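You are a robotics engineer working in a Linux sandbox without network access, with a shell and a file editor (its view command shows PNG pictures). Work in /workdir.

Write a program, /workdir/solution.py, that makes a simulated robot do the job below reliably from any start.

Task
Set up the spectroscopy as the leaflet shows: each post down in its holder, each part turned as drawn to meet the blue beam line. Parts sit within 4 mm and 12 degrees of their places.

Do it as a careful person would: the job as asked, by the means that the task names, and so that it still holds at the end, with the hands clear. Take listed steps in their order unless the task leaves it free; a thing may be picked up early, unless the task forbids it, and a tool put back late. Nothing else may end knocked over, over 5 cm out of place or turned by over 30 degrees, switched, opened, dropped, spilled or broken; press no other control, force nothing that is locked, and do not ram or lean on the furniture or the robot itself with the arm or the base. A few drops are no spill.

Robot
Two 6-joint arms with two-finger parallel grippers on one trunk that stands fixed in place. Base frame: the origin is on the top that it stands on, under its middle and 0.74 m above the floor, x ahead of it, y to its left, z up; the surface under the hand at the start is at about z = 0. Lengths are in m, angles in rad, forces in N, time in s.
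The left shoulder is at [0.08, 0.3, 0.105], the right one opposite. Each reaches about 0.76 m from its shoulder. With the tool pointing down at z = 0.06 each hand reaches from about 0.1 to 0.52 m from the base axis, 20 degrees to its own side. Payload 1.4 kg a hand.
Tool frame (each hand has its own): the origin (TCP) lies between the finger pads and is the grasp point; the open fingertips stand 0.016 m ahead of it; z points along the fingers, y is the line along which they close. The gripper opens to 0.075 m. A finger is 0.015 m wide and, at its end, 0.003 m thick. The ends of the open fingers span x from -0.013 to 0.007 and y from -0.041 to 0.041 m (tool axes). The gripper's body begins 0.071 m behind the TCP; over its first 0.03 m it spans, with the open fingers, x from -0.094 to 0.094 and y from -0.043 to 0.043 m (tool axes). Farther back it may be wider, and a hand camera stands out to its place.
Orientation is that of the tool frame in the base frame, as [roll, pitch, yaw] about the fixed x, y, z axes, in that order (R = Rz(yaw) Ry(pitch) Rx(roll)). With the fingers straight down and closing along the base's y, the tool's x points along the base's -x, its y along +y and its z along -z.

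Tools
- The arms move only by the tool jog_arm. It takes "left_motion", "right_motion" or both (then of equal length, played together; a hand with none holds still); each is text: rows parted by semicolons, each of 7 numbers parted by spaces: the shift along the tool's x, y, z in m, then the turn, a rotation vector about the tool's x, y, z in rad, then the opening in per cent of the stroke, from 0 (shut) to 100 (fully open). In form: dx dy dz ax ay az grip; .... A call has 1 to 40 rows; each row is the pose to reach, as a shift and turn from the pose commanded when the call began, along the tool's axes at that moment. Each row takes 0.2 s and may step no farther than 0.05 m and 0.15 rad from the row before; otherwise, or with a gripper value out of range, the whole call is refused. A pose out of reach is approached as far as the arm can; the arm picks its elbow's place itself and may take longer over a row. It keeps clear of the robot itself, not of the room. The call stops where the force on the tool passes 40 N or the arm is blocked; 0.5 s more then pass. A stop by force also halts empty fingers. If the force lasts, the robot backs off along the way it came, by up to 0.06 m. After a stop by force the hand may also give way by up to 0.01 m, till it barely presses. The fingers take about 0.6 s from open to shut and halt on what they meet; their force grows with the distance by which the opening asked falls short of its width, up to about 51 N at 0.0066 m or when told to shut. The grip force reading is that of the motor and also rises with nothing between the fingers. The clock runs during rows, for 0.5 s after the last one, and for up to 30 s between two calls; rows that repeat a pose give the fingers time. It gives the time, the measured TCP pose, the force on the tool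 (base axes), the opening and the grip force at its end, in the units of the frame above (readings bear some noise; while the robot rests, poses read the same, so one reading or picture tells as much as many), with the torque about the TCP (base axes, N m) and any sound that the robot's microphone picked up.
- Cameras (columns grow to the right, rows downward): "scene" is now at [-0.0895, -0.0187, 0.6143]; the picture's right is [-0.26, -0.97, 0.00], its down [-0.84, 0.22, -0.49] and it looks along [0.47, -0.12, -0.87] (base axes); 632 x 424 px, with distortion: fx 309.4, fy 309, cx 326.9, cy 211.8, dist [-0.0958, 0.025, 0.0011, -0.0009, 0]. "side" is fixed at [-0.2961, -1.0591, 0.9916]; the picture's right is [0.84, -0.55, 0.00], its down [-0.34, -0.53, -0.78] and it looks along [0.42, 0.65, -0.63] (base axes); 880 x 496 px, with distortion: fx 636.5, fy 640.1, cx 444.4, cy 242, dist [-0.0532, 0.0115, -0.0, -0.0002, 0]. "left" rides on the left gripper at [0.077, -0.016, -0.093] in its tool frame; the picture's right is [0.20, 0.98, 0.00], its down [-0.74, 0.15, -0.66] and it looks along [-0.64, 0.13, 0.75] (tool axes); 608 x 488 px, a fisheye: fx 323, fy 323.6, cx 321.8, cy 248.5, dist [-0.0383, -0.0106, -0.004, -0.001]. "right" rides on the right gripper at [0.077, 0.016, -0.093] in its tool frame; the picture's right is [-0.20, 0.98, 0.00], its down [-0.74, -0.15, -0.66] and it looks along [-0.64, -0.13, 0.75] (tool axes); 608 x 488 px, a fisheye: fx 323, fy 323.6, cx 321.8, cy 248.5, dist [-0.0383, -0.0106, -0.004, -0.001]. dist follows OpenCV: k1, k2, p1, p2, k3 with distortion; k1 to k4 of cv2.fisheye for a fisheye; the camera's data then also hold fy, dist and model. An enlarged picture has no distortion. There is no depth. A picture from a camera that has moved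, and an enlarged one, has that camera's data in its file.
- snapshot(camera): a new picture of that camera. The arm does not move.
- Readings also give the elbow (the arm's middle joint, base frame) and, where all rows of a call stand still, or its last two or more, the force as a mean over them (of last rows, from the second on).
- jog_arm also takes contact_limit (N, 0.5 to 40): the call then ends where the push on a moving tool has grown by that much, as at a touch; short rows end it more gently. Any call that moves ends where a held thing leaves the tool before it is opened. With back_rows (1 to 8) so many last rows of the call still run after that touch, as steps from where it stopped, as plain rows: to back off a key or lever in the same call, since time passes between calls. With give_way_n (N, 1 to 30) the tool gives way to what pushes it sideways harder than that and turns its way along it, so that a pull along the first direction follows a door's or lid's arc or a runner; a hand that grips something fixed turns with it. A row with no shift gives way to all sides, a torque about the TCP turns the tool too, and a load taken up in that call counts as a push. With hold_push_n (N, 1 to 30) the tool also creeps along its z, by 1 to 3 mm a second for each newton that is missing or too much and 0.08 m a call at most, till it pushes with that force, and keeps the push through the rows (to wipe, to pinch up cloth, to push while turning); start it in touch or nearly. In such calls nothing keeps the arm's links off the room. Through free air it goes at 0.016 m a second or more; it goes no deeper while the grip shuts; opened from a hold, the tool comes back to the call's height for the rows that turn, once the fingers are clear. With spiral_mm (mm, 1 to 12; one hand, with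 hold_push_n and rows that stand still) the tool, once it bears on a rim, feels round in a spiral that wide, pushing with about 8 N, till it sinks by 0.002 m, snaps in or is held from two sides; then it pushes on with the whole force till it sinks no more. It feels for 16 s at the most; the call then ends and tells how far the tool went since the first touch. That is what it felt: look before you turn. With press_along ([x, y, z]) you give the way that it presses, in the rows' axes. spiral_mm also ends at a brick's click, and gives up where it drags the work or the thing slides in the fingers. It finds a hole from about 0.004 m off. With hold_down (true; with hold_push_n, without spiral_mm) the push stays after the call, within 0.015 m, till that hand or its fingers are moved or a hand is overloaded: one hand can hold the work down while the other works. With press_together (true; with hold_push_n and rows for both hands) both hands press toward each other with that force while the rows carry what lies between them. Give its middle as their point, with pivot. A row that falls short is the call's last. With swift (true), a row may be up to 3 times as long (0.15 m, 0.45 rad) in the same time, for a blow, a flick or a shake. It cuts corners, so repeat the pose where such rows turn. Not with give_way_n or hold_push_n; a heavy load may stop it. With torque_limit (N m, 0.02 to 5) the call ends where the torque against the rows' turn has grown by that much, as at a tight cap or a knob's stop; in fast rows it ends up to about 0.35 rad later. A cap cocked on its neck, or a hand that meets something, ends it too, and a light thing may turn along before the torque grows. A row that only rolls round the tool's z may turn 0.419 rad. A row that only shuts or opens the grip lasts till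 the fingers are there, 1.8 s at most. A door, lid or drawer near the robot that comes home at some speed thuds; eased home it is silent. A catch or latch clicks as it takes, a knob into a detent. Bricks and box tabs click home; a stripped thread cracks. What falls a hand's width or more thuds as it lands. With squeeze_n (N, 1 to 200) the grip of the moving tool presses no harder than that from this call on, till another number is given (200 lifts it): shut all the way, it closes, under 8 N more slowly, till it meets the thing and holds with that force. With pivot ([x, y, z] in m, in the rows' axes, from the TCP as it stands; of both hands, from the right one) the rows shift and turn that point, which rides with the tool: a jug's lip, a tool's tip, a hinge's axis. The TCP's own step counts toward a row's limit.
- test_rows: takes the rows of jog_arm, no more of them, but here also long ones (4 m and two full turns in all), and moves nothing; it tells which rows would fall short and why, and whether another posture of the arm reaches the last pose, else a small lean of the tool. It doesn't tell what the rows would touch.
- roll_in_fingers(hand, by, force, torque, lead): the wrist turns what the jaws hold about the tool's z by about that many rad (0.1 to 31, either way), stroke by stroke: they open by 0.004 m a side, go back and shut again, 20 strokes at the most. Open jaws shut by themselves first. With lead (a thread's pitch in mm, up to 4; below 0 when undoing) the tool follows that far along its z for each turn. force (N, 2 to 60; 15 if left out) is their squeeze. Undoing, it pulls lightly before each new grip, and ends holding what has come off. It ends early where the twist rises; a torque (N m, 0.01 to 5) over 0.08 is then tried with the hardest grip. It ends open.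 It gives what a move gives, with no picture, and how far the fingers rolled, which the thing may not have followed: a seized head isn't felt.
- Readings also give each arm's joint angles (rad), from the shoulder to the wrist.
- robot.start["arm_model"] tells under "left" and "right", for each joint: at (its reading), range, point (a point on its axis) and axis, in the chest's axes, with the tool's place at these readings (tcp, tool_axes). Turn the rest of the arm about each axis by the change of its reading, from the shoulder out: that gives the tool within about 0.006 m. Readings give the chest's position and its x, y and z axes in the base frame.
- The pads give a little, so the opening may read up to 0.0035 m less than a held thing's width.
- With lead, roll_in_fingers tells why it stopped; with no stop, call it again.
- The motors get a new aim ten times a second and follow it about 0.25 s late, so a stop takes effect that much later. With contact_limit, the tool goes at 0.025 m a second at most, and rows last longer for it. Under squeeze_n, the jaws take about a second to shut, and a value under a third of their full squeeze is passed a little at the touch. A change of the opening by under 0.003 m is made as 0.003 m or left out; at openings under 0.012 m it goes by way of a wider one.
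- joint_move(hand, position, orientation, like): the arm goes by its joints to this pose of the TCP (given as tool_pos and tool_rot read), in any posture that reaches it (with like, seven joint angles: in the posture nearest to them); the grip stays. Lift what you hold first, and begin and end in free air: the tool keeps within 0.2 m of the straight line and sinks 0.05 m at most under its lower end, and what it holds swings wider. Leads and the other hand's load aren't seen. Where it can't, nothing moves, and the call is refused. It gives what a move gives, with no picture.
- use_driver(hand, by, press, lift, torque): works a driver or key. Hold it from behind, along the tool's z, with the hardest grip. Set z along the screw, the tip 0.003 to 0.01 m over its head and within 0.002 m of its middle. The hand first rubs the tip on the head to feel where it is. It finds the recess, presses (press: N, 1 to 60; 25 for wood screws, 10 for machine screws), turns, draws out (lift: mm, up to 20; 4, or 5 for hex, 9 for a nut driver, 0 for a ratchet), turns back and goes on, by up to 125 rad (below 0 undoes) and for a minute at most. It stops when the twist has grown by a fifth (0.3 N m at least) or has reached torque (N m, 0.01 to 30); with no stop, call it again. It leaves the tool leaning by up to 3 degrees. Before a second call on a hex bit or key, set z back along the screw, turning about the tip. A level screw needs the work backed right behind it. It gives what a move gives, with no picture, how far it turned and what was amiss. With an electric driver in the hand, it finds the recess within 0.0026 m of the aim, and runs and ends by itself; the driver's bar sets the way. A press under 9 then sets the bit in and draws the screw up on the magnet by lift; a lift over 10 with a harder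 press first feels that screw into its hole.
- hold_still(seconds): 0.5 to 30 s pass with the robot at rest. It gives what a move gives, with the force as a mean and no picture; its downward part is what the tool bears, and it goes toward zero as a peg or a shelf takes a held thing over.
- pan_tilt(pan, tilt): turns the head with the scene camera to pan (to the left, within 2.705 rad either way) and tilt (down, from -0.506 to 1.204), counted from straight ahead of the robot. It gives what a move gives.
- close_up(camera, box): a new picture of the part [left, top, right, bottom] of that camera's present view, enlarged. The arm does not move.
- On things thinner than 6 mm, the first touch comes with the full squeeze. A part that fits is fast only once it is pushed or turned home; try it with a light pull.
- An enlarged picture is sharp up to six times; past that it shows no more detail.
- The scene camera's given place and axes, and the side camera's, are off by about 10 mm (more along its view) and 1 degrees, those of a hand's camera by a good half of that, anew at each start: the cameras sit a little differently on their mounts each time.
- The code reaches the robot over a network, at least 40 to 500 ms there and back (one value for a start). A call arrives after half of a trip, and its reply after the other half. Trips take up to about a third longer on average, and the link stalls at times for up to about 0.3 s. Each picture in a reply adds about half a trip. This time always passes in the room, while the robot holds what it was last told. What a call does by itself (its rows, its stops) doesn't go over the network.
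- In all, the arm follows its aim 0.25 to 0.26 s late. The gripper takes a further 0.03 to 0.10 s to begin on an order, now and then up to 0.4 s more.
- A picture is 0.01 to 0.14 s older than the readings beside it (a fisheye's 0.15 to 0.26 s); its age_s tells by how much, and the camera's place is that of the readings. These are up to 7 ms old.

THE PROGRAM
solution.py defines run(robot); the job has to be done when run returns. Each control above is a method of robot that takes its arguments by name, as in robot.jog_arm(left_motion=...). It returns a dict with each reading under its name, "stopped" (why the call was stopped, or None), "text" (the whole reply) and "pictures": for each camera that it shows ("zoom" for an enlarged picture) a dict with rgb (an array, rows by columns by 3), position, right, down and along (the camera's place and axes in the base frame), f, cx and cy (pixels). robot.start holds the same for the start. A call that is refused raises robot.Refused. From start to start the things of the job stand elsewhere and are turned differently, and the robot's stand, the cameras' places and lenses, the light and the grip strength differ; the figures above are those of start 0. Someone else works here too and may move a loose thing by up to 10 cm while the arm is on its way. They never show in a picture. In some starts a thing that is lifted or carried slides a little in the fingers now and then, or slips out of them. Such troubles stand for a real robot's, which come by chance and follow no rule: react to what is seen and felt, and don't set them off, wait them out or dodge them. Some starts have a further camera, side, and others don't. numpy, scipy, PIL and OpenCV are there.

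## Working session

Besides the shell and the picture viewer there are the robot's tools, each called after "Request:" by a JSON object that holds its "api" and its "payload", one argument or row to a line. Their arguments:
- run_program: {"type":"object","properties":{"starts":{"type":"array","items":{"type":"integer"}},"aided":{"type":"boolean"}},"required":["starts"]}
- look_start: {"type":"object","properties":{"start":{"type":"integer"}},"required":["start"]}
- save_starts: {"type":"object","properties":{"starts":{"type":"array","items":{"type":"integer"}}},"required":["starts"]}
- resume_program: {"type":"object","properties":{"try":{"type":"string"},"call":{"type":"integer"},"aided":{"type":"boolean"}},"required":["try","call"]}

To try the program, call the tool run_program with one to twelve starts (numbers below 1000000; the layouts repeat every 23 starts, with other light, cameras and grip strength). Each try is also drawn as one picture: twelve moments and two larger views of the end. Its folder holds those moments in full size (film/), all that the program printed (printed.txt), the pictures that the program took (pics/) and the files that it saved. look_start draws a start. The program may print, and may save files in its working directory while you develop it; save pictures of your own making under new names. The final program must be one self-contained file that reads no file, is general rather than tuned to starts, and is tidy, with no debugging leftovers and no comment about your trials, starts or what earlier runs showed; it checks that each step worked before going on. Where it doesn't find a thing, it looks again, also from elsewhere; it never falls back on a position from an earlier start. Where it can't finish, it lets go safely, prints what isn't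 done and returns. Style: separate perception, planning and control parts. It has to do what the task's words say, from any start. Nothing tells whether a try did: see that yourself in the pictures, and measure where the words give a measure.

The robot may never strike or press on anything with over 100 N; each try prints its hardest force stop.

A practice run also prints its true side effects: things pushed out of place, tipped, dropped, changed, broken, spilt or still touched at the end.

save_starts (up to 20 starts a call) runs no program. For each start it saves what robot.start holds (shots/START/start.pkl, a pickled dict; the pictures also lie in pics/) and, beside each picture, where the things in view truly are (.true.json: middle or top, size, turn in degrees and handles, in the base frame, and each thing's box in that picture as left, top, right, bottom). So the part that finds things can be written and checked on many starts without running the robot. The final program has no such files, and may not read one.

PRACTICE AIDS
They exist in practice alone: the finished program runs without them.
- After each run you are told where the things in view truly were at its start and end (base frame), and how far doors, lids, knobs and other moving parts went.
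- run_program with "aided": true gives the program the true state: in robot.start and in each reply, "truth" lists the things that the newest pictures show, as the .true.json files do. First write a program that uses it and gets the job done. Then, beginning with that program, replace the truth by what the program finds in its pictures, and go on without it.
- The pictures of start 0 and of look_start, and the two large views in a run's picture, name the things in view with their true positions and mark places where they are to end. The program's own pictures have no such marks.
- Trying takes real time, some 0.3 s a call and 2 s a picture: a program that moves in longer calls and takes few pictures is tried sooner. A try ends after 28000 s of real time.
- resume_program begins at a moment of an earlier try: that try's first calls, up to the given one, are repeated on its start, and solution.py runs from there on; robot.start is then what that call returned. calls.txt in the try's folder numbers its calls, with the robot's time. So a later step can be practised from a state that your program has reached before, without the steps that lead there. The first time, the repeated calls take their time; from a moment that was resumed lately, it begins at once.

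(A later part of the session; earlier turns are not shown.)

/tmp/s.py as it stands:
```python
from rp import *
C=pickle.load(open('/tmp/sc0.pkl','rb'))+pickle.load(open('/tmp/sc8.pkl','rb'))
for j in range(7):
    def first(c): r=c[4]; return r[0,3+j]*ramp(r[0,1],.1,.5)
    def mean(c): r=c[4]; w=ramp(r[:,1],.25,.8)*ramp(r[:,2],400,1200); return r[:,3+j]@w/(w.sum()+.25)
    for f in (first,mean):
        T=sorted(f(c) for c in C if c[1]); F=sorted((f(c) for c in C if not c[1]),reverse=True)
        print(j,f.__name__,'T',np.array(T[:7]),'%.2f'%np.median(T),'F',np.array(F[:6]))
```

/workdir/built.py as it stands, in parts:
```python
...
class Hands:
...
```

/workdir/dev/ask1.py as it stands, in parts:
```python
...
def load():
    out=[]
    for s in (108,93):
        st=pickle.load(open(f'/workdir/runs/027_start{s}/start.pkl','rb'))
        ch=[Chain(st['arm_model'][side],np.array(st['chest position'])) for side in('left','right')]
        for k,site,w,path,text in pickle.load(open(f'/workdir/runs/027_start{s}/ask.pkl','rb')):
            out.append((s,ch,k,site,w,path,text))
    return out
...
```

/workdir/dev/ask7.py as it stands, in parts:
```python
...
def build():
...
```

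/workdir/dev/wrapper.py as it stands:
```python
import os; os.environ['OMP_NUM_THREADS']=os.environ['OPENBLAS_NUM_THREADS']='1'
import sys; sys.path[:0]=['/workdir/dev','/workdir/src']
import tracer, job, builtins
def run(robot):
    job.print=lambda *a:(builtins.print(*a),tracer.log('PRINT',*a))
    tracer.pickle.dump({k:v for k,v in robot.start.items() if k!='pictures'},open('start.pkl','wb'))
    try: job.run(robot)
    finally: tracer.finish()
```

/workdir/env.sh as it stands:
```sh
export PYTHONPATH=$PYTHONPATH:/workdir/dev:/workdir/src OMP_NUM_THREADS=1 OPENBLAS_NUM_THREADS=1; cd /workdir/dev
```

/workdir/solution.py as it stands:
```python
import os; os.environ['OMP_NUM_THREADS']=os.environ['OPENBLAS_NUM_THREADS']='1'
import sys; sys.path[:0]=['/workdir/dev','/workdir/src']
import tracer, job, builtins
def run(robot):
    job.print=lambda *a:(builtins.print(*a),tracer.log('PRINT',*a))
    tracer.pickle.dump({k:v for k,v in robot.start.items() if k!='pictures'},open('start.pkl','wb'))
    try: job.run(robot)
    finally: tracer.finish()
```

```bash
cd /workdir; . ./env.sh; cat ../src/body.py; cat > t10.py <<'EOF'
import glob,pickle,numpy as np,collections
D=collections.defaultdict(list)
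for f in sorted(glob.glob('/workdir/runs/0[2-9]*_start*/world*.pkl')):
    s=int(f.split('start')[1].split('/')[0])
    try: w=pickle.load(open(f,'rb'))
    except Exception as e: continue
    b=w['board']; D[s%23].append((s,*(b[:2,3]*1e3).round(),round(np.degrees(np.arctan2(b[1,0],b[0,0])),1)))
for L in sorted(D): print(L,sorted(set((int(a),int(b),int(c),float(d)) for a,b,c,d in D[L])))
EOF
python t10.py
```

```text
from parts import *
from kin import *
#--
# ======================================================================
# The robot's body: the hand in its tool frame, and balls that cover an arm
# ======================================================================

STROKE = 75 * MM
PAD = np.array([-2, 0, 7]) * MM
# Sections of a finger in mm: z, the x of its slanted edge, its inner and its outer y.
FINGER_SECTIONS = np.array([(15.5, -5.3, 0, 2.5), (-11.7, -29, 1.1, 7.45), (-50, -63, 2.8, 23.7), (-71, -70, 3, 26)])
FINGER_FRONT = 6.6


def finger_pieces(sign, opening=0.0):
    sections = [[(x, sign * (y + opening / MM / 2), z) for x in (far, FINGER_FRONT) for y in (inner, outer)]
                for z, far, inner, outer in FINGER_SECTIONS]
    return [solid(a + b, "black") for a, b in zip(sections, sections[1:])]


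def finger_points():
    points = []
    for z in (15.5, 11, 6, 0, -6, -12, -21, -31, -41, -51, -61, -71):
        far, inner, outer = (np.interp(-z, -FINGER_SECTIONS[:, 0], column) for column in FINGER_SECTIONS.T[1:])
        count = int((FINGER_FRONT - far) / (7 - 0.15 * z)) + 2
        points += [(x, y, z) for x in np.linspace(far, FINGER_FRONT, count) for y in (inner, outer)]
    return np.array(points) * MM


FINGERS = {sign: Shape(finger_pieces(sign), spacing=10 * MM) for sign in SIGNS}
FINGER_POINTS = finger_points()
PALM_BALLS = np.array([(x, y, -86, 17) for x in np.linspace(-80, -7, 5) for y in np.linspace(-31, 31, 4)]
                      + [(-44, 0, -120, 38), (-44, 0, -160, 40)]) * MM
CAMERA_BALLS = np.array([(85, -18, -106, 22), (62, -14, -107, 15), (42, -10, -109, 15), (20, -5, -115, 15)]) * MM
HAND_CORNERS = np.array([(x, y, -61, 14) for x in (-82, -5) for y in (-20, 20)] + [(85, 0, -106, 22)]) * MM
HAND_GUARD = np.array([(-77, -23, -74, 21), (-78, 11, -87, 23), (-44, -22, -85, 15), (-36, 25, -86, 18),
                       (-12, -24, -78, 15), (-10, 27, -77, 18), (-46, 0, -121, 29), (-46, 0, -150, 29),
                       (86, -19, -109, 16), (45, -13, -99, 15)]) * MM
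FINGER_GUARD = np.array([(5, 1, 13, 3), (-8, 0, 10, 6), (0, 1, -10, 9), (-25, 5, -16, 9), (0, 8, -31, 10),
                         (-83, 14, -61, 15), (-51, 1, -59, 26), (-1, 16, -58, 11)]) * MM


def finger_balls(opening):
    """Points on both fingers, as rows of (x, y, z, radius)."""
    points = np.concatenate([(FINGER_POINTS + Y * opening / 2) * (1, sign, 1) for sign in SIGNS])
    return np.c_[points, np.zeros(len(points))]


def hand_balls(opening, sign):
    """Balls that cover the left (1) or the right (-1) hand."""
    roots = [(x, side * (opening / 2 + 0.014), -0.062, 0.013) for x in np.linspace(-0.082, -0.005, 5) for side in SIGNS]
    return np.r_[finger_balls(opening), roots, PALM_BALLS, CAMERA_BALLS * (1, sign, 1, 1)]


def guard_balls(opening, sign):
    """The balls of the left (1) or the right (-1) hand that the robot keeps clear of its own body."""
    finger = FINGER_GUARD + (0, opening / 2, 0, 0)
    return np.r_[HAND_GUARD * (1, sign, 1, 1), finger, finger * (1, -1, 1, 1)]


def arm_balls(chain, q):
    """Balls (..., n, 4) that cover the links from the shoulder to the wrist."""
    joints = chain.skeleton(q)
    shoulder, elbow, bend, wrist = (joints[..., k, :] for k in range(4))
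    normal = unit(np.cross(Z, shoulder - chain.base))
    crank = elbow - 0.058 * np.cross(normal, unit(bend - elbow))
    centres = ([shoulder + share * (elbow - shoulder) for share in np.linspace(0, 1, 8)]
               + [crank + share * (bend - crank) for share in np.linspace(0.1, 1, 7)]
               + [wrist, wrist - 0.055 * np.cross(normal, unit(wrist - bend))])
    radii = np.array([45, 44, 35, 36, 41, 46, 46, 52, 50, 44, 40, 40, 40, 42, 46, 42, 42]) * MM
    centres = np.stack(centres, -2)
    return np.concatenate([centres, np.broadcast_to(radii[:, None], centres.shape[:-1] + (1,))], -1)


def moved_balls(tools, balls):
    """Balls of the tool frame at the tool poses (..., 4, 4)."""
    centres = balls[:, :3] @ np.swapaxes(tools[..., :3, :3], -1, -2) + tools[..., None, :3, 3]
    return np.concatenate([centres, np.broadcast_to(balls[:, 3:], centres.shape[:-1] + (1,))], -1)


# What stands fixed: the head's pole, and each arm's foot with its plate.
POLE_BALLS = np.array([(-1, 0, 24, 52), (0, 0, 80, 31)] + [(25 - 0.31 * z, 0, z, 22) for z in range(115, 440, 35)]
                      + [(-130, 0, z, 90) for z in (500, 560, 620)]) * MM
FOOT_BALLS = np.array([(-4, 0, 32, 45), (6, 0, 97, 56)] + [(x, y * sign, 43, radius) for sign in SIGNS for x, y, radius
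                       in ((21, 90, 16), (-17, 88, 20), (3, 98, 16), (28, 70, 17))]) * MM
ARM_FOOT = Shape([block((-38, 38), (-102, 102), (0, 8), "black"), rod(2, (0, 0), (0, 65), 42, "black", sides=8),
                  rod(2, (0, 0), (65, 145), 58, "black", sides=8)], spacing=20 * MM)
0 [(69, 282, -107, 11.7)]
1 [(70, 305, 30, 176.4), (93, 303, 43, 178.1)]
2 [(71, 250, 11, -13.9), (94, 250, 16, -13.1), (117, 250, 19, -12.9)]
3 [(72, 257, -35, -6.4)]
4 [(4, 337, 222, -96.4), (73, 331, 230, -95.0)]
5 [(74, 282, 67, -170.6)]
6 [(75, 332, -140, -90.0)]
7 [(76, 328, 263, -89.8)]
8 [(77, 266, 58, 178.1)]
9 [(78, 293, -148, -81.0)]
10 [(79, 248, 87, -169.0)]
11 [(11, 297, -31, -3.0), (80, 297, -31, -3.0), (103, 295, -35, -3.5)]
12 [(81, 329, -43, -90.3)]
13 [(13, 307, -246, -92.1), (82, 312, -242, -91.4)]
14 [(14, 242, 70, -91.8), (83, 242, 79, -90.3)]
15 [(15, 306, 79, -90.7), (84, 307, 73, -91.3), (107, 306, 78, -90.6)]
16 [(16, 264, 141, 177.2), (85, 268, 134, 176.2), (108, 262, 150, 178.0)]
17 [(17, 305, -181, 6.9), (86, 302, -184, 6.1)]
18 [(18, 374, 255, -90.3), (87, 372, 254, -90.2), (110, 368, 260, -89.5)]
19 [(19, 266, -88, -89.2), (88, 268, -79, -88.2)]
20 [(20, 303, 151, -129.0), (89, 307, 140, -130.2), (112, 304, 154, -128.6)]
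21 [(21, 255, -99, -86.9)]
22 [(91, 256, 18, 0.3), (114, 258, 16, 0.2), (137, 257, 25, 1.3)]
```

```bash
cd /workdir; cmp solution.py dev/wrapper.py && echo same; rm -rf src_bak11; cp -r src src_bak11
df -h /workdir | tail -1; du -sh runs
```

```text
same
/dev/vda        252G  8.6G   73G  11% /
6.9G	runs
```

Request:
{"api": "run_program", "payload": {
  "starts": [131,116,115,140,133,119,113,130]
}}

```text
start 131: the program ran to its end; ended at 1541 s after 828 calls; force stops 0; side effects: none; picture: runs/030_start131/film.png
truly, at the start (base frame, m): spectroscopy breadboard middle [0.265, 0.141, 0.028], turned 177.0 degrees; cell cradle middle [0.188, 0.53, 0.036], turned -26.0 degrees; red mirror middle [0.54, 0.455, 0.022], turned -136.0 degrees; cube table middle [0.292, 0.616, 0.035], turned -160.0 degrees; red mirror middle [0.161, -0.069, 0.022], turned -66.0 degrees; green detector middle [0.419, -0.024, 0.053], turned 173.0 degrees; blue collimator middle [0.455, 0.517, 0.046], turned 91.0 degrees; black iris middle [0.264, -0.334, 0.051], turned 29.0 degrees; red mirror middle [0.292, -0.04, 0.022], turned 116.0 degrees; polarising cube middle [0.34, -0.22, 0.01], turned 28.0 degrees; vapour cell middle [0.471, 0.168, 0.013], turned 113.0 degrees; heater jacket middle [0.565, -0.161, 0.016], turned 97.0 degrees; optics stand middle [0.375, 0.435, 0.013], turned -90.0 degrees; optics stand middle [0.408, -0.117, 0.013], turned -90.0 degrees; cell rest middle [0.29, -0.125, 0.007], turned -90.0 degrees; spectroscopy leaflet middle [0.613, 0.143, 0.133], turned -91.0 degrees
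truly, at the end (base frame, m): spectroscopy breadboard middle [0.265, 0.141, 0.028], turned 177.0 degrees; cell cradle middle [0.303, 0.066, 0.061], turned 177.0 degrees; red mirror middle [0.146, 0.239, 0.074], turned 42.0 degrees; cube table middle [0.22, 0.071, 0.061], turned 87.0 degrees; red mirror middle [0.395, 0.061, 0.074], turned -93.0 degrees; green detector middle [0.223, 0.14, 0.078], turned -3.0 degrees; blue collimator middle [0.388, 0.206, 0.072], turned -93.0 degrees; gold waveplate middle [0.307, 0.21, 0.074], turned 87.0 degrees; black iris middle [0.231, 0.214, 0.076], turned 87.0 degrees; red mirror middle [0.136, 0.055, 0.074], turned 132.0 degrees; polarising cube middle [0.22, 0.071, 0.101], turned 177.0 degrees; vapour cell middle [0.304, 0.067, 0.103], turned 177.0 degrees; heater jacket middle [0.304, 0.067, 0.104], turned -3.0 degrees
the mirror lies differently than planned for
All parts are set up.

start 116: the program ran to its end; ended at 2886 s after 1388 calls; force stops 0; side effects: none; picture: runs/030_start116/film.png
truly, at the start (base frame, m): spectroscopy breadboard middle [0.303, 0.034, 0.028], turned 177.0 degrees; cell cradle middle [0.158, 0.448, 0.036], turned -17.0 degrees; red mirror middle [0.35, 0.203, 0.022], turned 142.0 degrees; cube table middle [0.536, 0.419, 0.035], turned 62.0 degrees; red mirror middle [0.449, -0.363, 0.022], turned -18.0 degrees; green detector middle [0.252, -0.123, 0.053], turned -144.0 degrees; blue collimator middle [0.208, 0.35, 0.046], turned 20.0 degrees; gold waveplate middle [0.558, 0.323, 0.048], turned -81.0 degrees; black iris middle [0.28, -0.295, 0.051], turned 28.0 degrees; red mirror middle [0.562, -0.204, 0.022], turned 152.0 degrees; polarising cube middle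 [0.156, -0.284, 0.01], turned 45.0 degrees; vapour cell middle [0.128, -0.198, 0.013], turned 163.0 degrees; heater jacket middle [0.347, -0.377, 0.016], turned -122.0 degrees; optics stand middle [0.375, 0.335, 0.013], turned -90.0 degrees; optics stand middle [0.423, -0.203, 0.013], turned -89.0 degrees; cell rest middle [0.29, -0.225, 0.007], turned -90.0 degrees
truly, at the end (base frame, m): spectroscopy breadboard middle [0.303, 0.034, 0.028], turned 177.0 degrees; cell cradle middle [0.261, 0.462, 0.036], turned 145.0 degrees; red mirror middle [0.173, -0.051, 0.074], turned 132.0 degrees; cube table middle [0.257, -0.035, 0.061], turned -3.0 degrees; red mirror middle [0.432, -0.045, 0.074], turned -93.0 degrees; green detector middle [0.261, 0.034, 0.078], turned -3.0 degrees; blue collimator middle [0.426, 0.1, 0.072], turned -93.0 degrees; gold waveplate middle [0.345, 0.104, 0.074], turned -94.0 degrees; black iris middle [0.269, 0.108, 0.076], turned 87.0 degrees; red mirror middle [0.183, 0.133, 0.074], turned 42.0 degrees; polarising cube middle [0.257, -0.035, 0.101], turned 177.0 degrees; vapour cell middle [0.128, -0.198, 0.013], turned 163.0 degrees; heater jacket middle [0.347, -0.377, 0.016], turned -122.0 degrees; optics stand middle [0.375, 0.335, 0.013], turned -90.0 degrees
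the cradle is not where it was
the hand was held up on its way to the mirror
Not done: cradle, cell, jacket

start 115: the program ran to its end; ended at 3521 s after 1844 calls; force stops 0; side effects: none; picture: runs/030_start115/film.png
truly, at the start (base frame, m): spectroscopy breadboard middle [0.283, -0.108, 0.028], turned 12.0 degrees; cell cradle middle [0.566, 0.136, 0.036], turned -91.0 degrees; red mirror middle [0.455, 0.279, 0.022], turned 169.0 degrees; cube table middle [0.213, 0.138, 0.035], turned 149.0 degrees; red mirror middle [0.361, -0.296, 0.022], turned -50.0 degrees; green detector middle [0.578, -0.434, 0.053], turned -3.0 degrees; blue collimator middle [0.329, 0.29, 0.046], turned -154.0 degrees; gold waveplate middle [0.081, 0.176, 0.048], turned -23.0 degrees; black iris middle [0.137, -0.319, 0.051], turned -92.0 degrees; red mirror middle [0.153, -0.457, 0.022], turned 133.0 degrees; polarising cube middle [0.292, -0.527, 0.01], turned -100.0 degrees; vapour cell middle [0.356, -0.624, 0.013], turned -130.0 degrees; heater jacket middle [0.479, -0.548, 0.016], turned 121.0 degrees; optics stand middle [0.375, 0.135, 0.013], turned -90.0 degrees; cell rest middle [0.29, -0.425, 0.007], turned -90.0 degrees; optics stand middle [0.408, -0.417, 0.013], turned -90.0 degrees
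truly, at the end (base frame, m): spectroscopy breadboard middle [0.283, -0.108, 0.028], turned 12.0 degrees; cell cradle middle [0.227, -0.046, 0.061], turned -170.0 degrees; red mirror middle [0.455, 0.279, 0.022], turned 169.0 degrees; cube table middle [0.213, 0.138, 0.035], turned 149.0 degrees; red mirror middle [0.424, -0.173, 0.074], turned -124.0 degrees; green detector middle [0.323, -0.097, 0.078], turned -168.0 degrees; blue collimator middle [0.181, -0.203, 0.072], turned 102.0 degrees; gold waveplate middle [0.26, -0.186, 0.074], turned -79.0 degrees; black iris middle [0.335, -0.171, 0.076], turned -78.0 degrees; red mirror middle [0.387, 0.008, 0.074], turned -32.0 degrees; polarising cube middle [0.292, -0.527, 0.01], turned -100.0 degrees; vapour cell middle [0.227, -0.046, 0.102], turned 10.0 degrees; heater jacket middle [0.227, -0.046, 0.103], turned -170.0 degrees
there is no free path
there is no free path
there is no free path
there is no free path
there is no free path
there is no free path
there is no free path
there is no free path
there is no free path
there is no free path
there is no free path
there is no free path
there is no free path
there is no free path
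there is no free path
there is no free path
there is no free path
there is no free path
there is no free path
there is no free path
there is no free path
there is no free path
there is no free path
there is no free path
there is no free path
there is no free path
there is no free path
there is no free path
there is no free path
there is no free path
there is no free path
there is no free path
there is no free path
there is no free path
there is no free path
there is no free path
there is no free path
there is no free path
there is no free path
there is no free path
there is no free path
there is no free path
there is no free path
there is no free path
there is no free path
there is no free path
there is no free path
there is no free path
there is no free path
there is no free path
there is no free path
there is no free path
there is no free path
there is no free path
there is no free path
there is no free path
there is no free path
there is no free path
there is no free path
there is no free path
there is no free path
there is no free path
there is no free path
there is no free path
there is no free path
there is no free path
there is no free path
there is no free path
there is no free path
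there is no free path
there is no free path
there is no free path
there is no free path
there is no free path
there is no free path
there is no free path
there is no free path
there is no free path
there is no free path
there is no free path
there is no free path
there is no free path
there is no free path
there is no free path
there is no free path
there is no free path
there is no free path
there is no free path
Not done: end mirror, cube table, cube

start 140: the program ran to its end; ended at 1518 s after 822 calls; force stops 0; side effects: none; picture: runs/030_start140/film.png
truly, at the start (base frame, m): spectroscopy breadboard middle [0.249, 0.017, 0.028], turned -13.0 degrees; cell cradle middle [0.388, 0.346, 0.036], turned -170.0 degrees; red mirror middle [0.277, 0.239, 0.041], turned 149.0 degrees; cube table middle [0.557, 0.27, 0.035], turned 131.0 degrees; red mirror middle [0.347, -0.137, 0.023], turned -58.0 degrees; green detector middle [0.265, -0.385, 0.053], turned 117.0 degrees; blue collimator middle [0.466, 0.121, 0.046], turned 153.0 degrees; gold waveplate middle [0.313, 0.416, 0.048], turned 58.0 degrees; black iris middle [0.521, -0.265, 0.051], turned 54.0 degrees; red mirror middle [0.534, -0.429, 0.022], turned 112.0 degrees; polarising cube middle [0.454, -0.099, 0.01], turned -177.0 degrees; vapour cell middle [0.18, -0.248, 0.013], turned 54.0 degrees; heater jacket middle [0.534, -0.325, 0.016], turned 15.0 degrees; optics stand middle [0.383, 0.267, 0.013], turned -82.0 degrees; optics stand middle [0.408, -0.267, 0.013], turned -90.0 degrees; cell rest middle [0.29, -0.275, 0.007], turned -90.0 degrees
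truly, at the end (base frame, m): spectroscopy breadboard middle [0.249, 0.017, 0.028], turned -13.0 degrees; cell cradle middle [0.225, 0.097, 0.061], turned 167.0 degrees; red mirror middle [0.136, 0.118, 0.074], turned 78.0 degrees; cube table middle [0.306, 0.078, 0.061], turned 77.0 degrees; red mirror middle [0.392, 0.079, 0.074], turned -58.0 degrees; green detector middle [0.291, 0.01, 0.078], turned 167.0 degrees; blue collimator middle [0.117, -0.026, 0.072], turned 77.0 degrees; gold waveplate middle [0.196, -0.044, 0.074], turned -103.0 degrees; black iris middle [0.27, -0.061, 0.076], turned 77.0 degrees; red mirror middle [0.35, -0.101, 0.074], turned -148.0 degrees; polarising cube middle [0.306, 0.078, 0.101], turned 167.0 degrees; vapour cell middle [0.224, 0.098, 0.102], turned -14.0 degrees; heater jacket middle [0.224, 0.097, 0.103], turned 166.0 degrees; cell rest middle [0.29, -0.275, 0.007], turned -90.0 degrees; optics stand middle [0.408, -0.267, 0.013], turned -90.0 degrees
the mirror slipped out of the fingers
All parts are set up.

start 133: the program ran to its end; ended at 1461 s after 717 calls; force stops 0; side effects: none; picture: runs/030_start133/film.png
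truly, at the start (base frame, m): spectroscopy breadboard middle [0.372, 0.256, 0.028], turned -90.0 degrees; cell cradle middle [0.588, 0.546, 0.036], turned 3.0 degrees; red mirror middle [0.435, 0.671, 0.022], turned -171.0 degrees; cube table middle [0.207, 0.178, 0.035], turned -153.0 degrees; red mirror middle [0.357, -0.144, 0.022], turned -50.0 degrees; green detector middle [0.443, 0.053, 0.053], turned -32.0 degrees; blue collimator middle [0.149, 0.573, 0.046], turned 81.0 degrees; gold waveplate middle [0.451, 0.452, 0.048], turned 130.0 degrees; black iris middle [0.292, 0.06, 0.051], turned 131.0 degrees; red mirror middle [0.119, 0.03, 0.022], turned -61.0 degrees; polarising cube middle [0.103, -0.107, 0.01], turned -138.0 degrees; vapour cell middle [0.28, -0.039, 0.02], turned -99.0 degrees; heater jacket middle [0.141, -0.229, 0.016], turned 147.0 degrees; spectroscopy leaflet middle [0.619, 0.288, 0.133], turned -91.0 degrees; optics stand middle [0.375, 0.535, 0.013], turned -90.0 degrees; optics stand middle [0.408, -0.017, 0.013], turned -90.0 degrees
truly, at the end (base frame, m): spectroscopy breadboard middle [0.372, 0.256, 0.028], turned -90.0 degrees; cell cradle middle [0.444, 0.298, 0.061], turned 89.0 degrees; red mirror middle [0.28, 0.131, 0.074], turned 133.0 degrees; cube table middle [0.444, 0.214, 0.061], turned -179.0 degrees; red mirror middle [0.444, 0.389, 0.074], turned 0.0 degrees; green detector middle [0.374, 0.214, 0.078], turned 90.0 degrees; blue collimator middle [0.3, 0.375, 0.072], turned 0.0 degrees; gold waveplate middle [0.3, 0.294, 0.074], turned -180.0 degrees; black iris middle [0.3, 0.218, 0.076], turned -179.0 degrees; red mirror middle [0.464, 0.131, 0.074], turned -135.0 degrees; polarising cube middle [0.443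, 0.214, 0.101], turned -89.0 degrees; vapour cell middle [0.443, 0.298, 0.102], turned -91.0 degrees; heater jacket middle [0.444, 0.298, 0.103], turned -91.0 degrees
All parts are set up.

start 119: the program ran to its end; ended at 1525 s after 873 calls; force stops 0; side effects: none; picture: runs/030_start119/film.png
truly, at the start (base frame, m): spectroscopy breadboard middle [0.333, 0.228, 0.028], turned -95.0 degrees; cell cradle middle [0.489, 0.568, 0.036], turned 151.0 degrees; red mirror middle [0.113, 0.521, 0.022], turned -49.0 degrees; cube table middle [0.382, 0.451, 0.035], turned -167.0 degrees; red mirror middle [0.365, 0.024, 0.053], turned 99.0 degrees; green detector middle [0.39, -0.142, 0.053], turned -121.0 degrees; blue collimator middle [0.183, 0.451, 0.046], turned -137.0 degrees; gold waveplate middle [0.291, 0.652, 0.048], turned 9.0 degrees; black iris middle [0.485, 0.187, 0.051], turned -90.0 degrees; red mirror middle [0.131, -0.027, 0.022], turned -119.0 degrees; polarising cube middle [0.167, 0.116, 0.01], turned 15.0 degrees; vapour cell middle [0.527, -0.028, 0.013], turned 72.0 degrees; heater jacket middle [0.425, -0.241, 0.016], turned -96.0 degrees; spectroscopy leaflet middle [0.62, 0.262, 0.133], turned -91.0 degrees; optics stand middle [0.375, 0.535, 0.013], turned -90.0 degrees; optics stand middle [0.407, -0.017, 0.013], turned -90.0 degrees
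truly, at the end (base frame, m): spectroscopy breadboard middle [0.333, 0.228, 0.028], turned -95.0 degrees; cell cradle middle [0.409, 0.263, 0.061], turned 85.0 degrees; red mirror middle [0.229, 0.112, 0.074], turned 130.0 degrees; cube table middle [0.401, 0.179, 0.061], turned 85.0 degrees; red mirror middle [0.417, 0.354, 0.074], turned -6.0 degrees; green detector middle [0.331, 0.186, 0.078], turned 84.0 degrees; blue collimator middle [0.273, 0.353, 0.072], turned -6.0 degrees; gold waveplate middle [0.265, 0.273, 0.074], turned -5.0 degrees; black iris middle [0.258, 0.197, 0.076], turned -5.0 degrees; red mirror middle [0.413, 0.095, 0.074], turned -140.0 degrees; polarising cube middle [0.401, 0.179, 0.101], turned -95.0 degrees; vapour cell middle [0.408, 0.263, 0.103], turned -95.0 degrees; heater jacket middle [0.408, 0.262, 0.104], turned 85.0 degrees; spectroscopy leaflet middle [0.62, 0.262, 0.133], turned -91.0 degrees; optics stand middle [0.375, 0.535, 0.013], turned -90.0 degrees
the hand was held up on its way to the cradle
the mirror is not where it was
the hand was held up on its way to the iris
All parts are set up.

start 113: the program ran to its end; ended at 1895 s after 992 calls; force stops 0; side effects: none; picture: runs/030_start113/film.png
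truly, at the start (base frame, m): spectroscopy breadboard middle [0.253, -0.109, 0.028], turned -88.0 degrees; cell cradle middle [0.466, 0.242, 0.036], turned 94.0 degrees; red mirror middle [0.211, 0.363, 0.022], turned -153.0 degrees; cube table middle [0.042, 0.152, 0.035], turned -128.0 degrees; red mirror middle [0.397, -0.308, 0.053], turned -93.0 degrees; green detector middle [0.423, -0.528, 0.053], turned -86.0 degrees; blue collimator middle [0.322, 0.099, 0.046], turned -9.0 degrees; gold waveplate middle [0.084, -0.005, 0.048], turned 47.0 degrees; black iris middle [0.151, -0.376, 0.051], turned -90.0 degrees; red mirror middle [0.495, -0.352, 0.022], turned 136.0 degrees; polarising cube middle [0.36, -0.495, 0.01], turned -28.0 degrees; vapour cell middle [0.258, -0.492, 0.013], turned -91.0 degrees; heater jacket middle [0.175, -0.456, 0.016], turned -60.0 degrees; optics stand middle [0.325, 0.185, 0.013], turned -90.0 degrees; cell rest middle [0.24, -0.375, 0.007], turned -90.0 degrees; optics stand middle [0.352, -0.349, 0.013], turned -93.0 degrees
truly, at the end (base frame, m): spectroscopy breadboard middle [0.253, -0.109, 0.028], turned -88.0 degrees; cell cradle middle [0.324, -0.066, 0.061], turned 92.0 degrees; red mirror middle [0.349, -0.232, 0.074], turned -134.0 degrees; cube table middle [0.326, -0.149, 0.061], turned -89.0 degrees; red mirror middle [0.322, 0.026, 0.074], turned 1.0 degrees; green detector middle [0.257, -0.151, 0.078], turned 91.0 degrees; blue collimator middle [0.178, 0.008, 0.072], turned 2.0 degrees; gold waveplate middle [0.18, -0.073, 0.074], turned 2.0 degrees; black iris middle [0.182, -0.149, 0.076], turned 1.0 degrees; red mirror middle [0.165, -0.237, 0.074], turned 137.0 degrees; polarising cube middle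 [0.326, -0.15, 0.101], turned -88.0 degrees; vapour cell middle [0.324, -0.066, 0.102], turned 92.0 degrees; heater jacket middle [0.324, -0.066, 0.103], turned 92.0 degrees; optics stand middle [0.352, -0.349, 0.013], turned -93.0 degrees; cell rest middle [0.24, -0.375, 0.007], turned -90.0 degrees; optics stand middle [0.325, 0.185, 0.013], turned -90.0 degrees
the hand was held up on its way to the mirror
the hand was held up with the mirror
the hand was held up with the mirror
the hand was held up with the mirror
the hand was held up with the mirror
All parts are set up.

start 130: the program ran to its end; ended at 2046 s after 1223 calls; force stops 0; side effects: none; picture: runs/030_start130/film.png
truly, at the start (base frame, m): spectroscopy breadboard middle [0.307, 0.077, 0.028], turned -91.0 degrees; cell cradle middle [0.451, 0.329, 0.04], turned -89.0 degrees; red mirror middle [0.344, 0.492, 0.022], turned -171.0 degrees; cube table middle [0.472, 0.194, 0.035], turned -92.0 degrees; red mirror middle [0.196, -0.252, 0.022], turned -170.0 degrees; green detector middle [0.204, -0.152, 0.053], turned -100.0 degrees; blue collimator middle [0.621, 0.373, 0.046], turned -49.0 degrees; gold waveplate middle [0.524, 0.332, 0.048], turned 168.0 degrees; black iris middle [0.303, -0.345, 0.051], turned 98.0 degrees; red mirror middle [0.194, -0.385, 0.022], turned 59.0 degrees; polarising cube middle [0.456, -0.078, 0.01], turned -81.0 degrees; vapour cell middle [0.296, -0.217, 0.02], turned -116.0 degrees; heater jacket middle [0.109, -0.127, 0.016], turned 38.0 degrees; optics stand middle [0.371, 0.328, 0.013], turned -89.0 degrees; optics stand middle [0.408, -0.217, 0.013], turned -90.0 degrees; cell rest middle [0.296, -0.217, 0.007], turned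 -116.0 degrees
truly, at the end (base frame, m): spectroscopy breadboard middle [0.307, 0.077, 0.028], turned -91.0 degrees; cell cradle middle [0.38, 0.118, 0.061], turned 87.0 degrees; red mirror middle [0.381, 0.209, 0.074], turned 0.0 degrees; cube table middle [0.378, 0.034, 0.061], turned -90.0 degrees; red mirror middle [0.397, -0.049, 0.074], turned -137.0 degrees; green detector middle [0.309, 0.035, 0.078], turned 89.0 degrees; blue collimator middle [0.655, 0.336, 0.017], turned -51.0 degrees; gold waveplate middle [0.236, 0.116, 0.074], turned 179.0 degrees; black iris middle [0.234, 0.04, 0.076], turned 179.0 degrees; red mirror middle [0.214, -0.046, 0.074], turned 135.0 degrees; polarising cube middle [0.378, 0.034, 0.101], turned -90.0 degrees; vapour cell middle [0.381, 0.118, 0.103], turned 87.0 degrees; heater jacket middle [0.38, 0.118, 0.103], turned -93.0 degrees; optics stand middle [0.371, 0.328, 0.013], turned -89.0 degrees
the breadboard is not seen where it was
the fingers did not close on the collimator as they should
the collimator is not where it was
Not done: collimator
```

```bash
cd /workdir; . ./env.sh; cat lg.sh; grep -n "PLAN\|PRINT\|route\|refused" ../runs/030_start115/log.txt | cut -c1-170 | head -70
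```

```text
#!/bin/bash
# lg.sh run from-pattern lines : log without moves
grep -v " mv \|cand\|calshot\|dots\|registered\|holders" /workdir/runs/$1/log.txt | grep -A ${3:-30} -m1 "$2" | cut -c1-${W:-150}
123:[ 242  247] PLAN early iris, later 18.6, now inf 
124:[ 242  247] PLAN end mirror 11.8 R w50/66/66 lean 44/45 goal
126:[ 245  251]    route 176 lack 11.1
127:[ 245  251] PRINT there is no free path
128:[ 249  251] PLAN end mirror 15.2 R w44/60/60 lean 0/0 table, R w50/66/66 lean 45/45 goal
130:[ 254  257]    route 176 lack 4.2
145:[ 275  282]    route 176 lack 11.1
146:[ 275  282] PRINT there is no free path
147:[ 276  282] PLAN end mirror 15.3 R w44/0/60 lean 0/0 table, L w50/66/66 lean 45/45 H0, R w44/60/60 lean 15/15 goal
148:[ 278  282]    route 176 lack 11.1
149:[ 278  282] PRINT there is no free path
150:[ 279  282] PLAN end mirror 15.4 R w44/0/60 lean 0/0 table, R w50/66/66 lean 30/60 goal
151:[ 282  282]    route 176 lack 11.1
152:[ 282  282] PRINT there is no free path
153:[ 283  282] PLAN end mirror 16.5 R w44/0/60 lean 0/0 table, R w50/66/66 lean 30/60 goal
154:[ 286  282]    route 176 lack 11.1
155:[ 286  282] PRINT there is no free path
156:[ 289  282]    route 176 lack 11.1
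157:[ 289  282] PRINT there is no free path
172:[ 325  318] PLAN end mirror 15.6 L w40/56/56 lean 0/0 table, R w50/66/66 lean 30/60 goal
174:[ 328  324]    route 176 lack 10.3
175:[ 328  324] PRINT there is no free path
176:[ 335  324] PLAN end mirror 16.0 R w50/66/66 lean 14/75 H0, R~ w44/60/60 lean 0/0 goal
192:[ 360  353]    route 176 lack 11.0
193:[ 360  353] PRINT there is no free path
194:[ 364  353] PLAN end mirror 14.9 R w50/0/66 lean 14/15 table, R w50/66/66 lean 45/45 goal
195:[ 370  353]    route 176 lack 4.8
214:[ 403  393] PLAN end mirror 10.7 R w50/66/66 lean 45/45 goal
230:[ 423  416]    route 176 lack 12.5
231:[ 423  416] PRINT there is no free path
232:[ 423  416] PLAN end mirror 9.3 R w50/0/66 lean 43/45 H0, L~ w44/60/60 lean 15/15 goal
233:[ 426  416]    route 176 lack 12.5
234:[ 426  416] PRINT there is no free path
235:[ 427  416] PLAN end mirror 11.8 R w50/0/66 lean 43/45 H0, R~ w44/60/60 lean 0/0 goal
236:[ 429  416]    route 176 lack 12.5
237:[ 429  416] PRINT there is no free path
238:[ 430  416] PLAN end mirror 10.7 R w50/0/66 lean 43/45 H1, L w44/60/60 lean 15/15 goal
239:[ 434  416]    route 176 lack 12.5
240:[ 434  416] PRINT there is no free path
241:[ 439  416]    route 176 lack 12.5
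242:[ 439  416] PRINT there is no free path
243:[ 442  416]    route 176 lack 12.5
244:[ 442  416] PRINT there is no free path
245:[ 445  416]    route 176 lack 12.5
246:[ 445  416] PRINT there is no free path
247:[ 448  416]    route 176 lack 12.5
248:[ 448  416] PRINT there is no free path
249:[ 452  416]    route 176 lack 12.5
250:[ 452  416] PRINT there is no free path
251:[ 453  416] PLAN end mirror 12.7 R w50/0/66 lean 43/45 H2, R w44/60/60 lean 15/15 goal
252:[ 456  416]    route 176 lack 12.5
253:[ 456  416] PRINT there is no free path
254:[ 459  416]    route 176 lack 11.5
255:[ 459  416] PRINT there is no free path
256:[ 462  416]    route 176 lack 12.4
257:[ 462  416] PRINT there is no free path
258:[ 465  416]    route 176 lack 12.5
259:[ 465  416] PRINT there is no free path
260:[ 491  416]    route 176 lack 9.5
283:[ 529  486] PLAN end mirror 5.1 R w44/60/60 lean 14/15 goal
284:[ 530  486]    route 176 lack 12.1
285:[ 530  486] PRINT there is no free path
286:[ 530  486] PLAN end mirror 5.9 R w40/56/56 lean 14/15 goal
287:[ 531  486]    route 176 lack 12.3
288:[ 531  486] PRINT there is no free path
289:[ 531  486] PLAN end mirror 8.4 R w50/66/66 lean 14/15 goal
290:[ 532  486]    route 176 lack 11.2
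291:[ 532  486] PRINT there is no free path
292:[ 532  486] PLAN cradle 4.7 L w36/52/52 lean 13/14 goal
294:[ 535  491]    route 176 lack 12.3
```

```bash
cd /workdir; . ./env.sh; grep -n "PLAN\|PRINT\|world\|cradle" ../runs/030_start116/log.txt | cut -c1-170 | head -90
```

```text
21:[  77   11]   cand cradle 0 0.50 0.39 w0.8 [157.4 450.4  35.2]
69:[ 195  162] world 3 1 []
76:[ 195  162]      cradle [157.4 450.4  35.6] [0. 0. 1.] 164
82:[ 196  162] PLAN end mirror 12.8 R w50/66/66 lean 44/45 H0, R~ w44/60/60 lean 15/15 goal
125:[ 267  245] PLAN end mirror 5.5 R~ w44/60/60 lean 15/15 goal
149:[ 299  290] PLAN cradle 3.5 L w36/52/52 lean 14/15 goal
154:[ 309  305]   update cradle 0.05 sight 1.00 [-4.6  0.9 -0.2] [ 0.1 -0.  -0.1] at [152.9 451.3  35.4] v010_cradle
155:[ 309  305] PRINT the cradle is not where it was
157:[ 333  312]   cand cradle 0 0.25 0.19 w0.8 [532.6 167.4  35.4]
158:[ 333  312]   cand cradle 0 0.22 0.19 w1.0 [188.5  13.9  55.8]
159:[ 333  312]   cand cradle 0 0.15 0.15 w0.9 [524.  197.   37.6]
160:[ 341  312]   cand cradle 1 0.54 0.41 w0.8 [259.8 465.   35.4]
161:[ 341  312]   cand cradle 1 0.49 0.33 w0.3 [571.4 267.4  34.4]
164:[ 356  354]   cand cradle 0 0.17 0.13 w2.4 [317.2 422.6  37.1]
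165:[ 356  354]   cand cradle 0 0.13 0.14 w2.1 [242.6 436.1  32.6]
166:[ 358  354]   cand cradle 1 0.28 0.26 w2.5 [259.  468.4  35.6]
167:[ 359  354]   cand cradle 1 0.14 0.10 w2.4 [297.9 442.   35.5]
168:[ 361  354]   cand cradle 1 0.52 0.46 w2.5 [261.1 468.8  34.6]
169:[ 361  354] world 3 1 []
181:[ 361  354]      cradle [260.8 466.2  35.6] [-0.  0. -1.] -35
182:[ 361  354] PLAN cradle inf 
183:[ 364  354] PLAN cradle inf 
184:[ 364  354] PLAN cube table 3.5 L w32/48/48 lean 14/15 goal
219:[ 416  421] PLAN back mirror 14.8 L w44/60/60 lean 0/0 table, L w50/66/66 lean 45/45 H3, R~ w44/60/60 lean 15/15 goal
253:[ 476  487] PLAN back mirror 9.5 L w50/66/66 lean 45/45 H3, R~ w44/60/60 lean 15/15 goal
291:[ 532  553] PLAN back mirror 3.0 R~ w44/60/60 lean 15/15 goal
316:[ 569  604] PLAN cradle inf 
322:[ 588  632]   review cradle 0.60 w2.8 [-1.1  0.5 -1.2] [-0.4 -0.7  0.1]
323:[ 588  632] PLAN cradle inf 
324:[ 589  632] PLAN cradle inf 
325:[ 591  632] PLAN cradle inf 
330:[ 607  655]   review cradle 0.47 w2.7 [-0.6 -1.1 -1.9] [1.1 0.  0.1]
332:[ 632  661]   cand cradle 0 0.17 0.14 w1.0 [155.4 103.4  35.5]
333:[ 632  661]   cand cradle 0 0.15 0.14 w1.0 [528.  174.8  34.2]
334:[ 632  661]   cand cradle 0 0.14 0.10 w1.0 [490.5 215.8  35.5]
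335:[ 643  661]   cand cradle 1 0.52 0.33 w0.3 [571.2 267.2  34.6]
336:[ 643  661]   cand cradle 1 0.18 0.13 w0.4 [550.1 182.5  23.5]
340:[ 658  708]   cand cradle 0 0.16 0.13 w0.7 [581.4 238.3  34.8]
341:[ 659  708]   cand cradle 0 0.21 0.14 w1.1 [573.1 237.6  37.5]
342:[ 659  708]   cand cradle 0 0.20 0.13 w1.0 [544.4 229.7  35.5]
343:[ 660  708]   cand cradle 1 0.34 0.31 w0.9 [563.9 264.6  35.5]
344:[ 661  708]   cand cradle 1 0.16 0.13 w1.9 [587.4 301.   35.6]
345:[ 661  708]   cand cradle 1 0.16 0.11 w0.6 [568.6 274.   35.5]
346:[ 661  708]   cand cradle 1 0.14 0.08 w0.2 [561.9 227.1  24.4]
347:[ 663  708]   cand cradle 2 0.25 0.19 w0.6 [604.6 266.   56.1]
348:[ 663  708]   cand cradle 2 0.25 0.18 w0.6 [585.8 302.8  47.5]
349:[ 663  708]   cand cradle 2 0.20 0.12 w2.2 [551.7 233.1  47.6]
350:[ 665  708]   cand cradle 2 0.22 0.12 w1.4 [535.3 265.4  35.1]
351:[ 665  708]   cand cradle 2 0.20 0.13 w2.0 [542.8 246.8  49.5]
352:[ 665  708]   cand cradle 2 0.19 0.09 w0.4 [568.5 226.6  55.6]
355:[ 674  722]   cand cradle 0 0.17 0.11 w4.4 [529.9 200.9  35.6]
356:[ 674  722]   cand cradle 0 0.16 0.11 w1.9 [558.2 183.6  37.1]
357:[ 675  722]   cand cradle 0 0.15 0.10 w1.6 [567.3 209.3  35.3]
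358:[ 676  722]   cand cradle 1 0.14 0.09 w3.7 [492.3 197.4  24.9]
359:[ 676  722]   cand cradle 1 0.14 0.09 w4.0 [522.6 206.3  24.5]
360:[ 678  722]   cand cradle 2 0.32 0.21 w1.9 [553.4 155.2  45.9]
361:[ 678  722]   cand cradle 2 0.23 0.16 w4.5 [521.7 206.5  53.3]
362:[ 678  722]   cand cradle 2 0.20 0.14 w0.2 [567.8 219.6  29. ]
368:[ 693  747]   cand cradle 0 0.23 0.14 w3.0 [184.2 107.5  56. ]
369:[ 693  747]   cand cradle 0 0.21 0.17 w3.0 [182.7  75.9  56. ]
370:[ 694  747]   cand cradle 0 0.23 0.20 w3.0 [181.  118.9  55. ]
371:[ 694  747]   cand cradle 0 0.20 0.16 w3.0 [181.2  72.1  55.1]
372:[ 694  747]   cand cradle 0 0.17 0.11 w2.9 [142.7  75.   35.4]
373:[ 695  747]   cand cradle 1 0.26 0.24 w3.0 [181.1  75.1  80.1]
374:[ 695  747]   cand cradle 1 0.18 0.15 w3.1 [203.7  97.4  56.4]
375:[ 695  747]   cand cradle 1 0.15 0.12 w3.0 [181.9 108.8  45.2]
376:[ 696  747]   cand cradle 1 0.31 0.30 w3.1 [201.4 132.   55.5]
377:[ 696  747] world 3 1 []
389:[ 696  747]      cradle [259.1 465.6  32.5] [-0. -0. -1.] -35
390:[ 696  747]      cradle [201.7 133.   53.9] [-0.1  0.  -1. ] 175
391:[ 698  747] PLAN cradle inf 
392:[ 703  747] PLAN cradle inf 
393:[ 706  747] PLAN front mirror inf 
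394:[ 708  747] PLAN front mirror inf 
395:[ 708  747] PLAN detector 3.7 R w36/52/52 lean 14/15 goal
433:[ 774  832] PLAN cube 10.3 R w20/36/36 lean 30/30 table, R w20/36/36 lean 15/15 goal
473:[ 829  907] PLAN cube 4.4 R w20/36/36 lean 14/15 goal
514:[ 880  972] PLAN front mirror inf 
520:[ 896  995] PLAN front mirror inf 
521:[ 896  995] PLAN front mirror inf 
522:[ 908  995] PLAN room for front mirror 0.5 R w36/52/52 lean 14/15 H1
558:[ 966 1068] PLAN front mirror inf 
559:[ 974 1068] PLAN detector 3.4 R w36/52/52 lean 14/15 goal
595:[1029 1135] PLAN front mirror inf 
596:[1040 1135] PLAN room for front mirror 0.4 R w36/52/52 lean 14/15 H1
634:[1098 1207] PLAN front mirror inf 
664:[1235 1403] world 3 1 [('mirror', 1)]
675:[1235 1403]      cradle [259.1 465.6  32.5] [-0. -0. -1.] -35
676:[1235 1403]      cradle [201.7 133.   53.9] [-0.1  0.  -1. ] 175
678:[1235 1403] PLAN front mirror inf 
```

```bash
cd /workdir; . ./env.sh; grep -n "PLAN\|PRINT\|world\|collim" ../runs/030_start130/log.txt | cut -c1-170 | head -90
```

```text
19:[  68   10]   cand collimator 0 0.61 0.47 w0.8 [625.1 371.4  45.6]
71:[ 174  132] world 3 1 []
76:[ 174  132]      collimator [625.1 371.4  46. ] [-0. -0.  1.] 130
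84:[ 182  132] PLAN end mirror 14.1 L w44/60/60 lean 1/0 table, L w50/66/66 lean 45/45 H0, L~ w44/60/60 lean 0/0 goal
113:[ 224  179] PLAN end mirror 8.8 L w50/66/66 lean 45/45 H0, L~ w44/60/60 lean 0/0 goal
153:[ 279  242] PLAN end mirror 2.3 L~ w44/60/60 lean 0/0 goal
174:[ 301  270] PLAN cradle 3.2 L w36/52/52 lean 0/0 goal
210:[ 352  330] PLAN cube table 3.5 L w32/48/48 lean 14/15 goal
246:[ 399  384] PLAN back mirror 21.9 R w44/60/60 lean 0/0 table, L w50/66/66 lean 30/60 H7, L w40/56/56 lean 15/15 goal
247:[ 402  384] PLAN back mirror 21.9 R w44/60/60 lean 0/0 table, L w50/66/66 lean 30/60 H7, L w40/56/56 lean 15/15 goal
281:[ 455  444] PLAN back mirror 16.8 L w50/66/66 lean 29/60 H7, L w40/56/56 lean 30/30 goal
317:[ 513  508] PLAN back mirror 7.3 L w40/56/56 lean 29/30 goal
361:[ 579  572] PLAN front mirror 16.8 R w50/66/66 lean 0/0 table, R w50/66/66 lean 30/60 H4, R~ w40/56/56 lean 15/15 goal
394:[ 628  628] PLAN front mirror 14.6 R w50/66/66 lean 13/75 H4, R~ w44/60/60 lean 15/15 goal
431:[ 687  687] PRINT the breadboard is not seen where it was
436:[ 695  692] PLAN front mirror 2.8 R~ w44/60/60 lean 15/15 goal
458:[ 725  729] PLAN detector 5.4 R w36/52/52 lean 15/15 goal
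496:[ 779  789] PLAN cube 9.1 R w20/36/36 lean 14/15 table, L w20/36/36 lean 15/14 goal
535:[ 829  850] PLAN cube 4.3 L w20/36/36 lean 14/14 goal
578:[ 880  914] PLAN cell 9.2 R w25/41/41 lean 0/0 table, L w25/41/41 lean 15/15 goal
608:[ 920  964] PLAN cell 4.4 L w25/41/41 lean 15/15 goal
648:[ 970 1028] PLAN iris 3.3 R w10/26/26 lean 14/15 goal
704:[1045 1113] PLAN waveplate 3.5 L w15/31/31 lean 15/15 goal
739:[1092 1168] PLAN collimator 5.6 L w11/27/27 lean 29/30 goal
743:[1096 1176]   update collimator 0.58 sight 0.96 [0. 0. 0.] [ 0.1 -0.2  0.3] at [625.5 371.6  45.5] v109_collimator
747:[1099 1181]   update collimator 0.60 sight 0.95 [0. 0. 0.] [ 0.  -0.2  0.1] at [625.5 371.6  45.5] v110_collimator
753:[1105 1192]  closed collimator width 0.0 of 11.8 [0.  0.1 0.9] [ 0.1  0.1 -0.1]
756:[1107 1196] PRINT the fingers did not close on the collimator as they should
757:[1107 1196] PLAN collimator 7.7 L w11/27/27 lean 29/30 goal
759:[1110 1199]   update collimator 0.01 sight 0.97 [ 0.1  4.1 -0.2] [-2.4 -1.6  0.7] at [625.6 375.7  45.3] v111_collimator
760:[1110 1199] PRINT the collimator is not where it was
763:[1130 1209]   cand collimator 0 0.17 0.13 w0.8 [609.2 292.5  45.9]
764:[1134 1209]   cand collimator 1 0.60 0.51 w0.7 [662.4 335.   13.2]
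768:[1144 1237]   cand collimator 1 0.33 0.42 w1.5 [662.2 336.1  16.1]
769:[1145 1237]   cand collimator 2 0.34 0.42 w1.5 [661.2 335.8  19.3]
770:[1145 1237] world 3 1 []
782:[1145 1237]      collimator [661.4 334.6  16.6] [ 1. -0.  0.] 165
783:[1146 1237] PLAN collimator inf 
784:[1147 1237] PLAN collimator inf 
785:[1147 1237] PLAN jacket 5.6 L w35/51/51 lean 0/0 goal
835:[1248 1325] PLAN collimator inf 
840:[1261 1344]   review collimator 0.35 w1.7 [0.6 1.4 0.6] [1.9 0.9 0.4]
841:[1261 1344] PLAN collimator inf 
842:[1262 1344] PLAN collimator inf 
843:[1262 1344] PLAN collimator inf 
848:[1278 1363]   review collimator 0.35 w2.0 [-2.  -0.5  1.5] [-0.  -0.8  2.2]
875:[1379 1502] world 3 1 [('collimator', 1)]
887:[1379 1502]      collimator [660.  335.5  18.6] [ 1. -0.  0.] -152
888:[1379 1502] PLAN collimator inf 
889:[1380 1502] PLAN collimator inf 
917:[1419 1548] PLAN collimator inf 
918:[1420 1548] PLAN collimator inf 
925:[1441 1578]   review collimator 0.36 w2.1 [ 0.9 -2.4  0.6] [-0.1  1.  -0.5]
926:[1441 1578] PLAN collimator inf 
927:[1442 1578] PLAN collimator inf 
928:[1442 1578] PLAN collimator inf 
933:[1459 1597]   review collimator 0.37 w2.1 [ 0.7  2.  -1.2] [-0.4  0.2 -0.7]
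960:[1575 1738] world 3 1 [('collimator', 1)]
972:[1575 1738]      collimator [661.6 335.2  18.1] [ 1. -0.  0.] -148
973:[1575 1738] PLAN collimator inf 
974:[1576 1738] PLAN collimator inf 
1004:[1612 1782] PLAN collimator inf 
1005:[1612 1782] PLAN collimator inf 
1010:[1629 1803]   review collimator 0.39 w2.2 [ 0.6 -2.1 -0.1] [-0.5 -0.8  0.1]
1011:[1629 1803] PLAN collimator inf 
1012:[1629 1803] PLAN collimator inf 
1013:[1630 1803] PLAN collimator inf 
1018:[1647 1823]   review collimator 0.40 w2.2 [-1.1  0.5  1.2] [0.3 1.3 1. ]
1045:[1770 1957] world 3 1 [('collimator', 1)]
1057:[1770 1957]      collimator [661.1 333.6  19.2] [ 1. -0.  0.] -140
1058:[1770 1957] PLAN collimator inf 
1059:[1771 1957] PLAN collimator inf 
1105:[1845 2046] PRINT Not done: collimator
```

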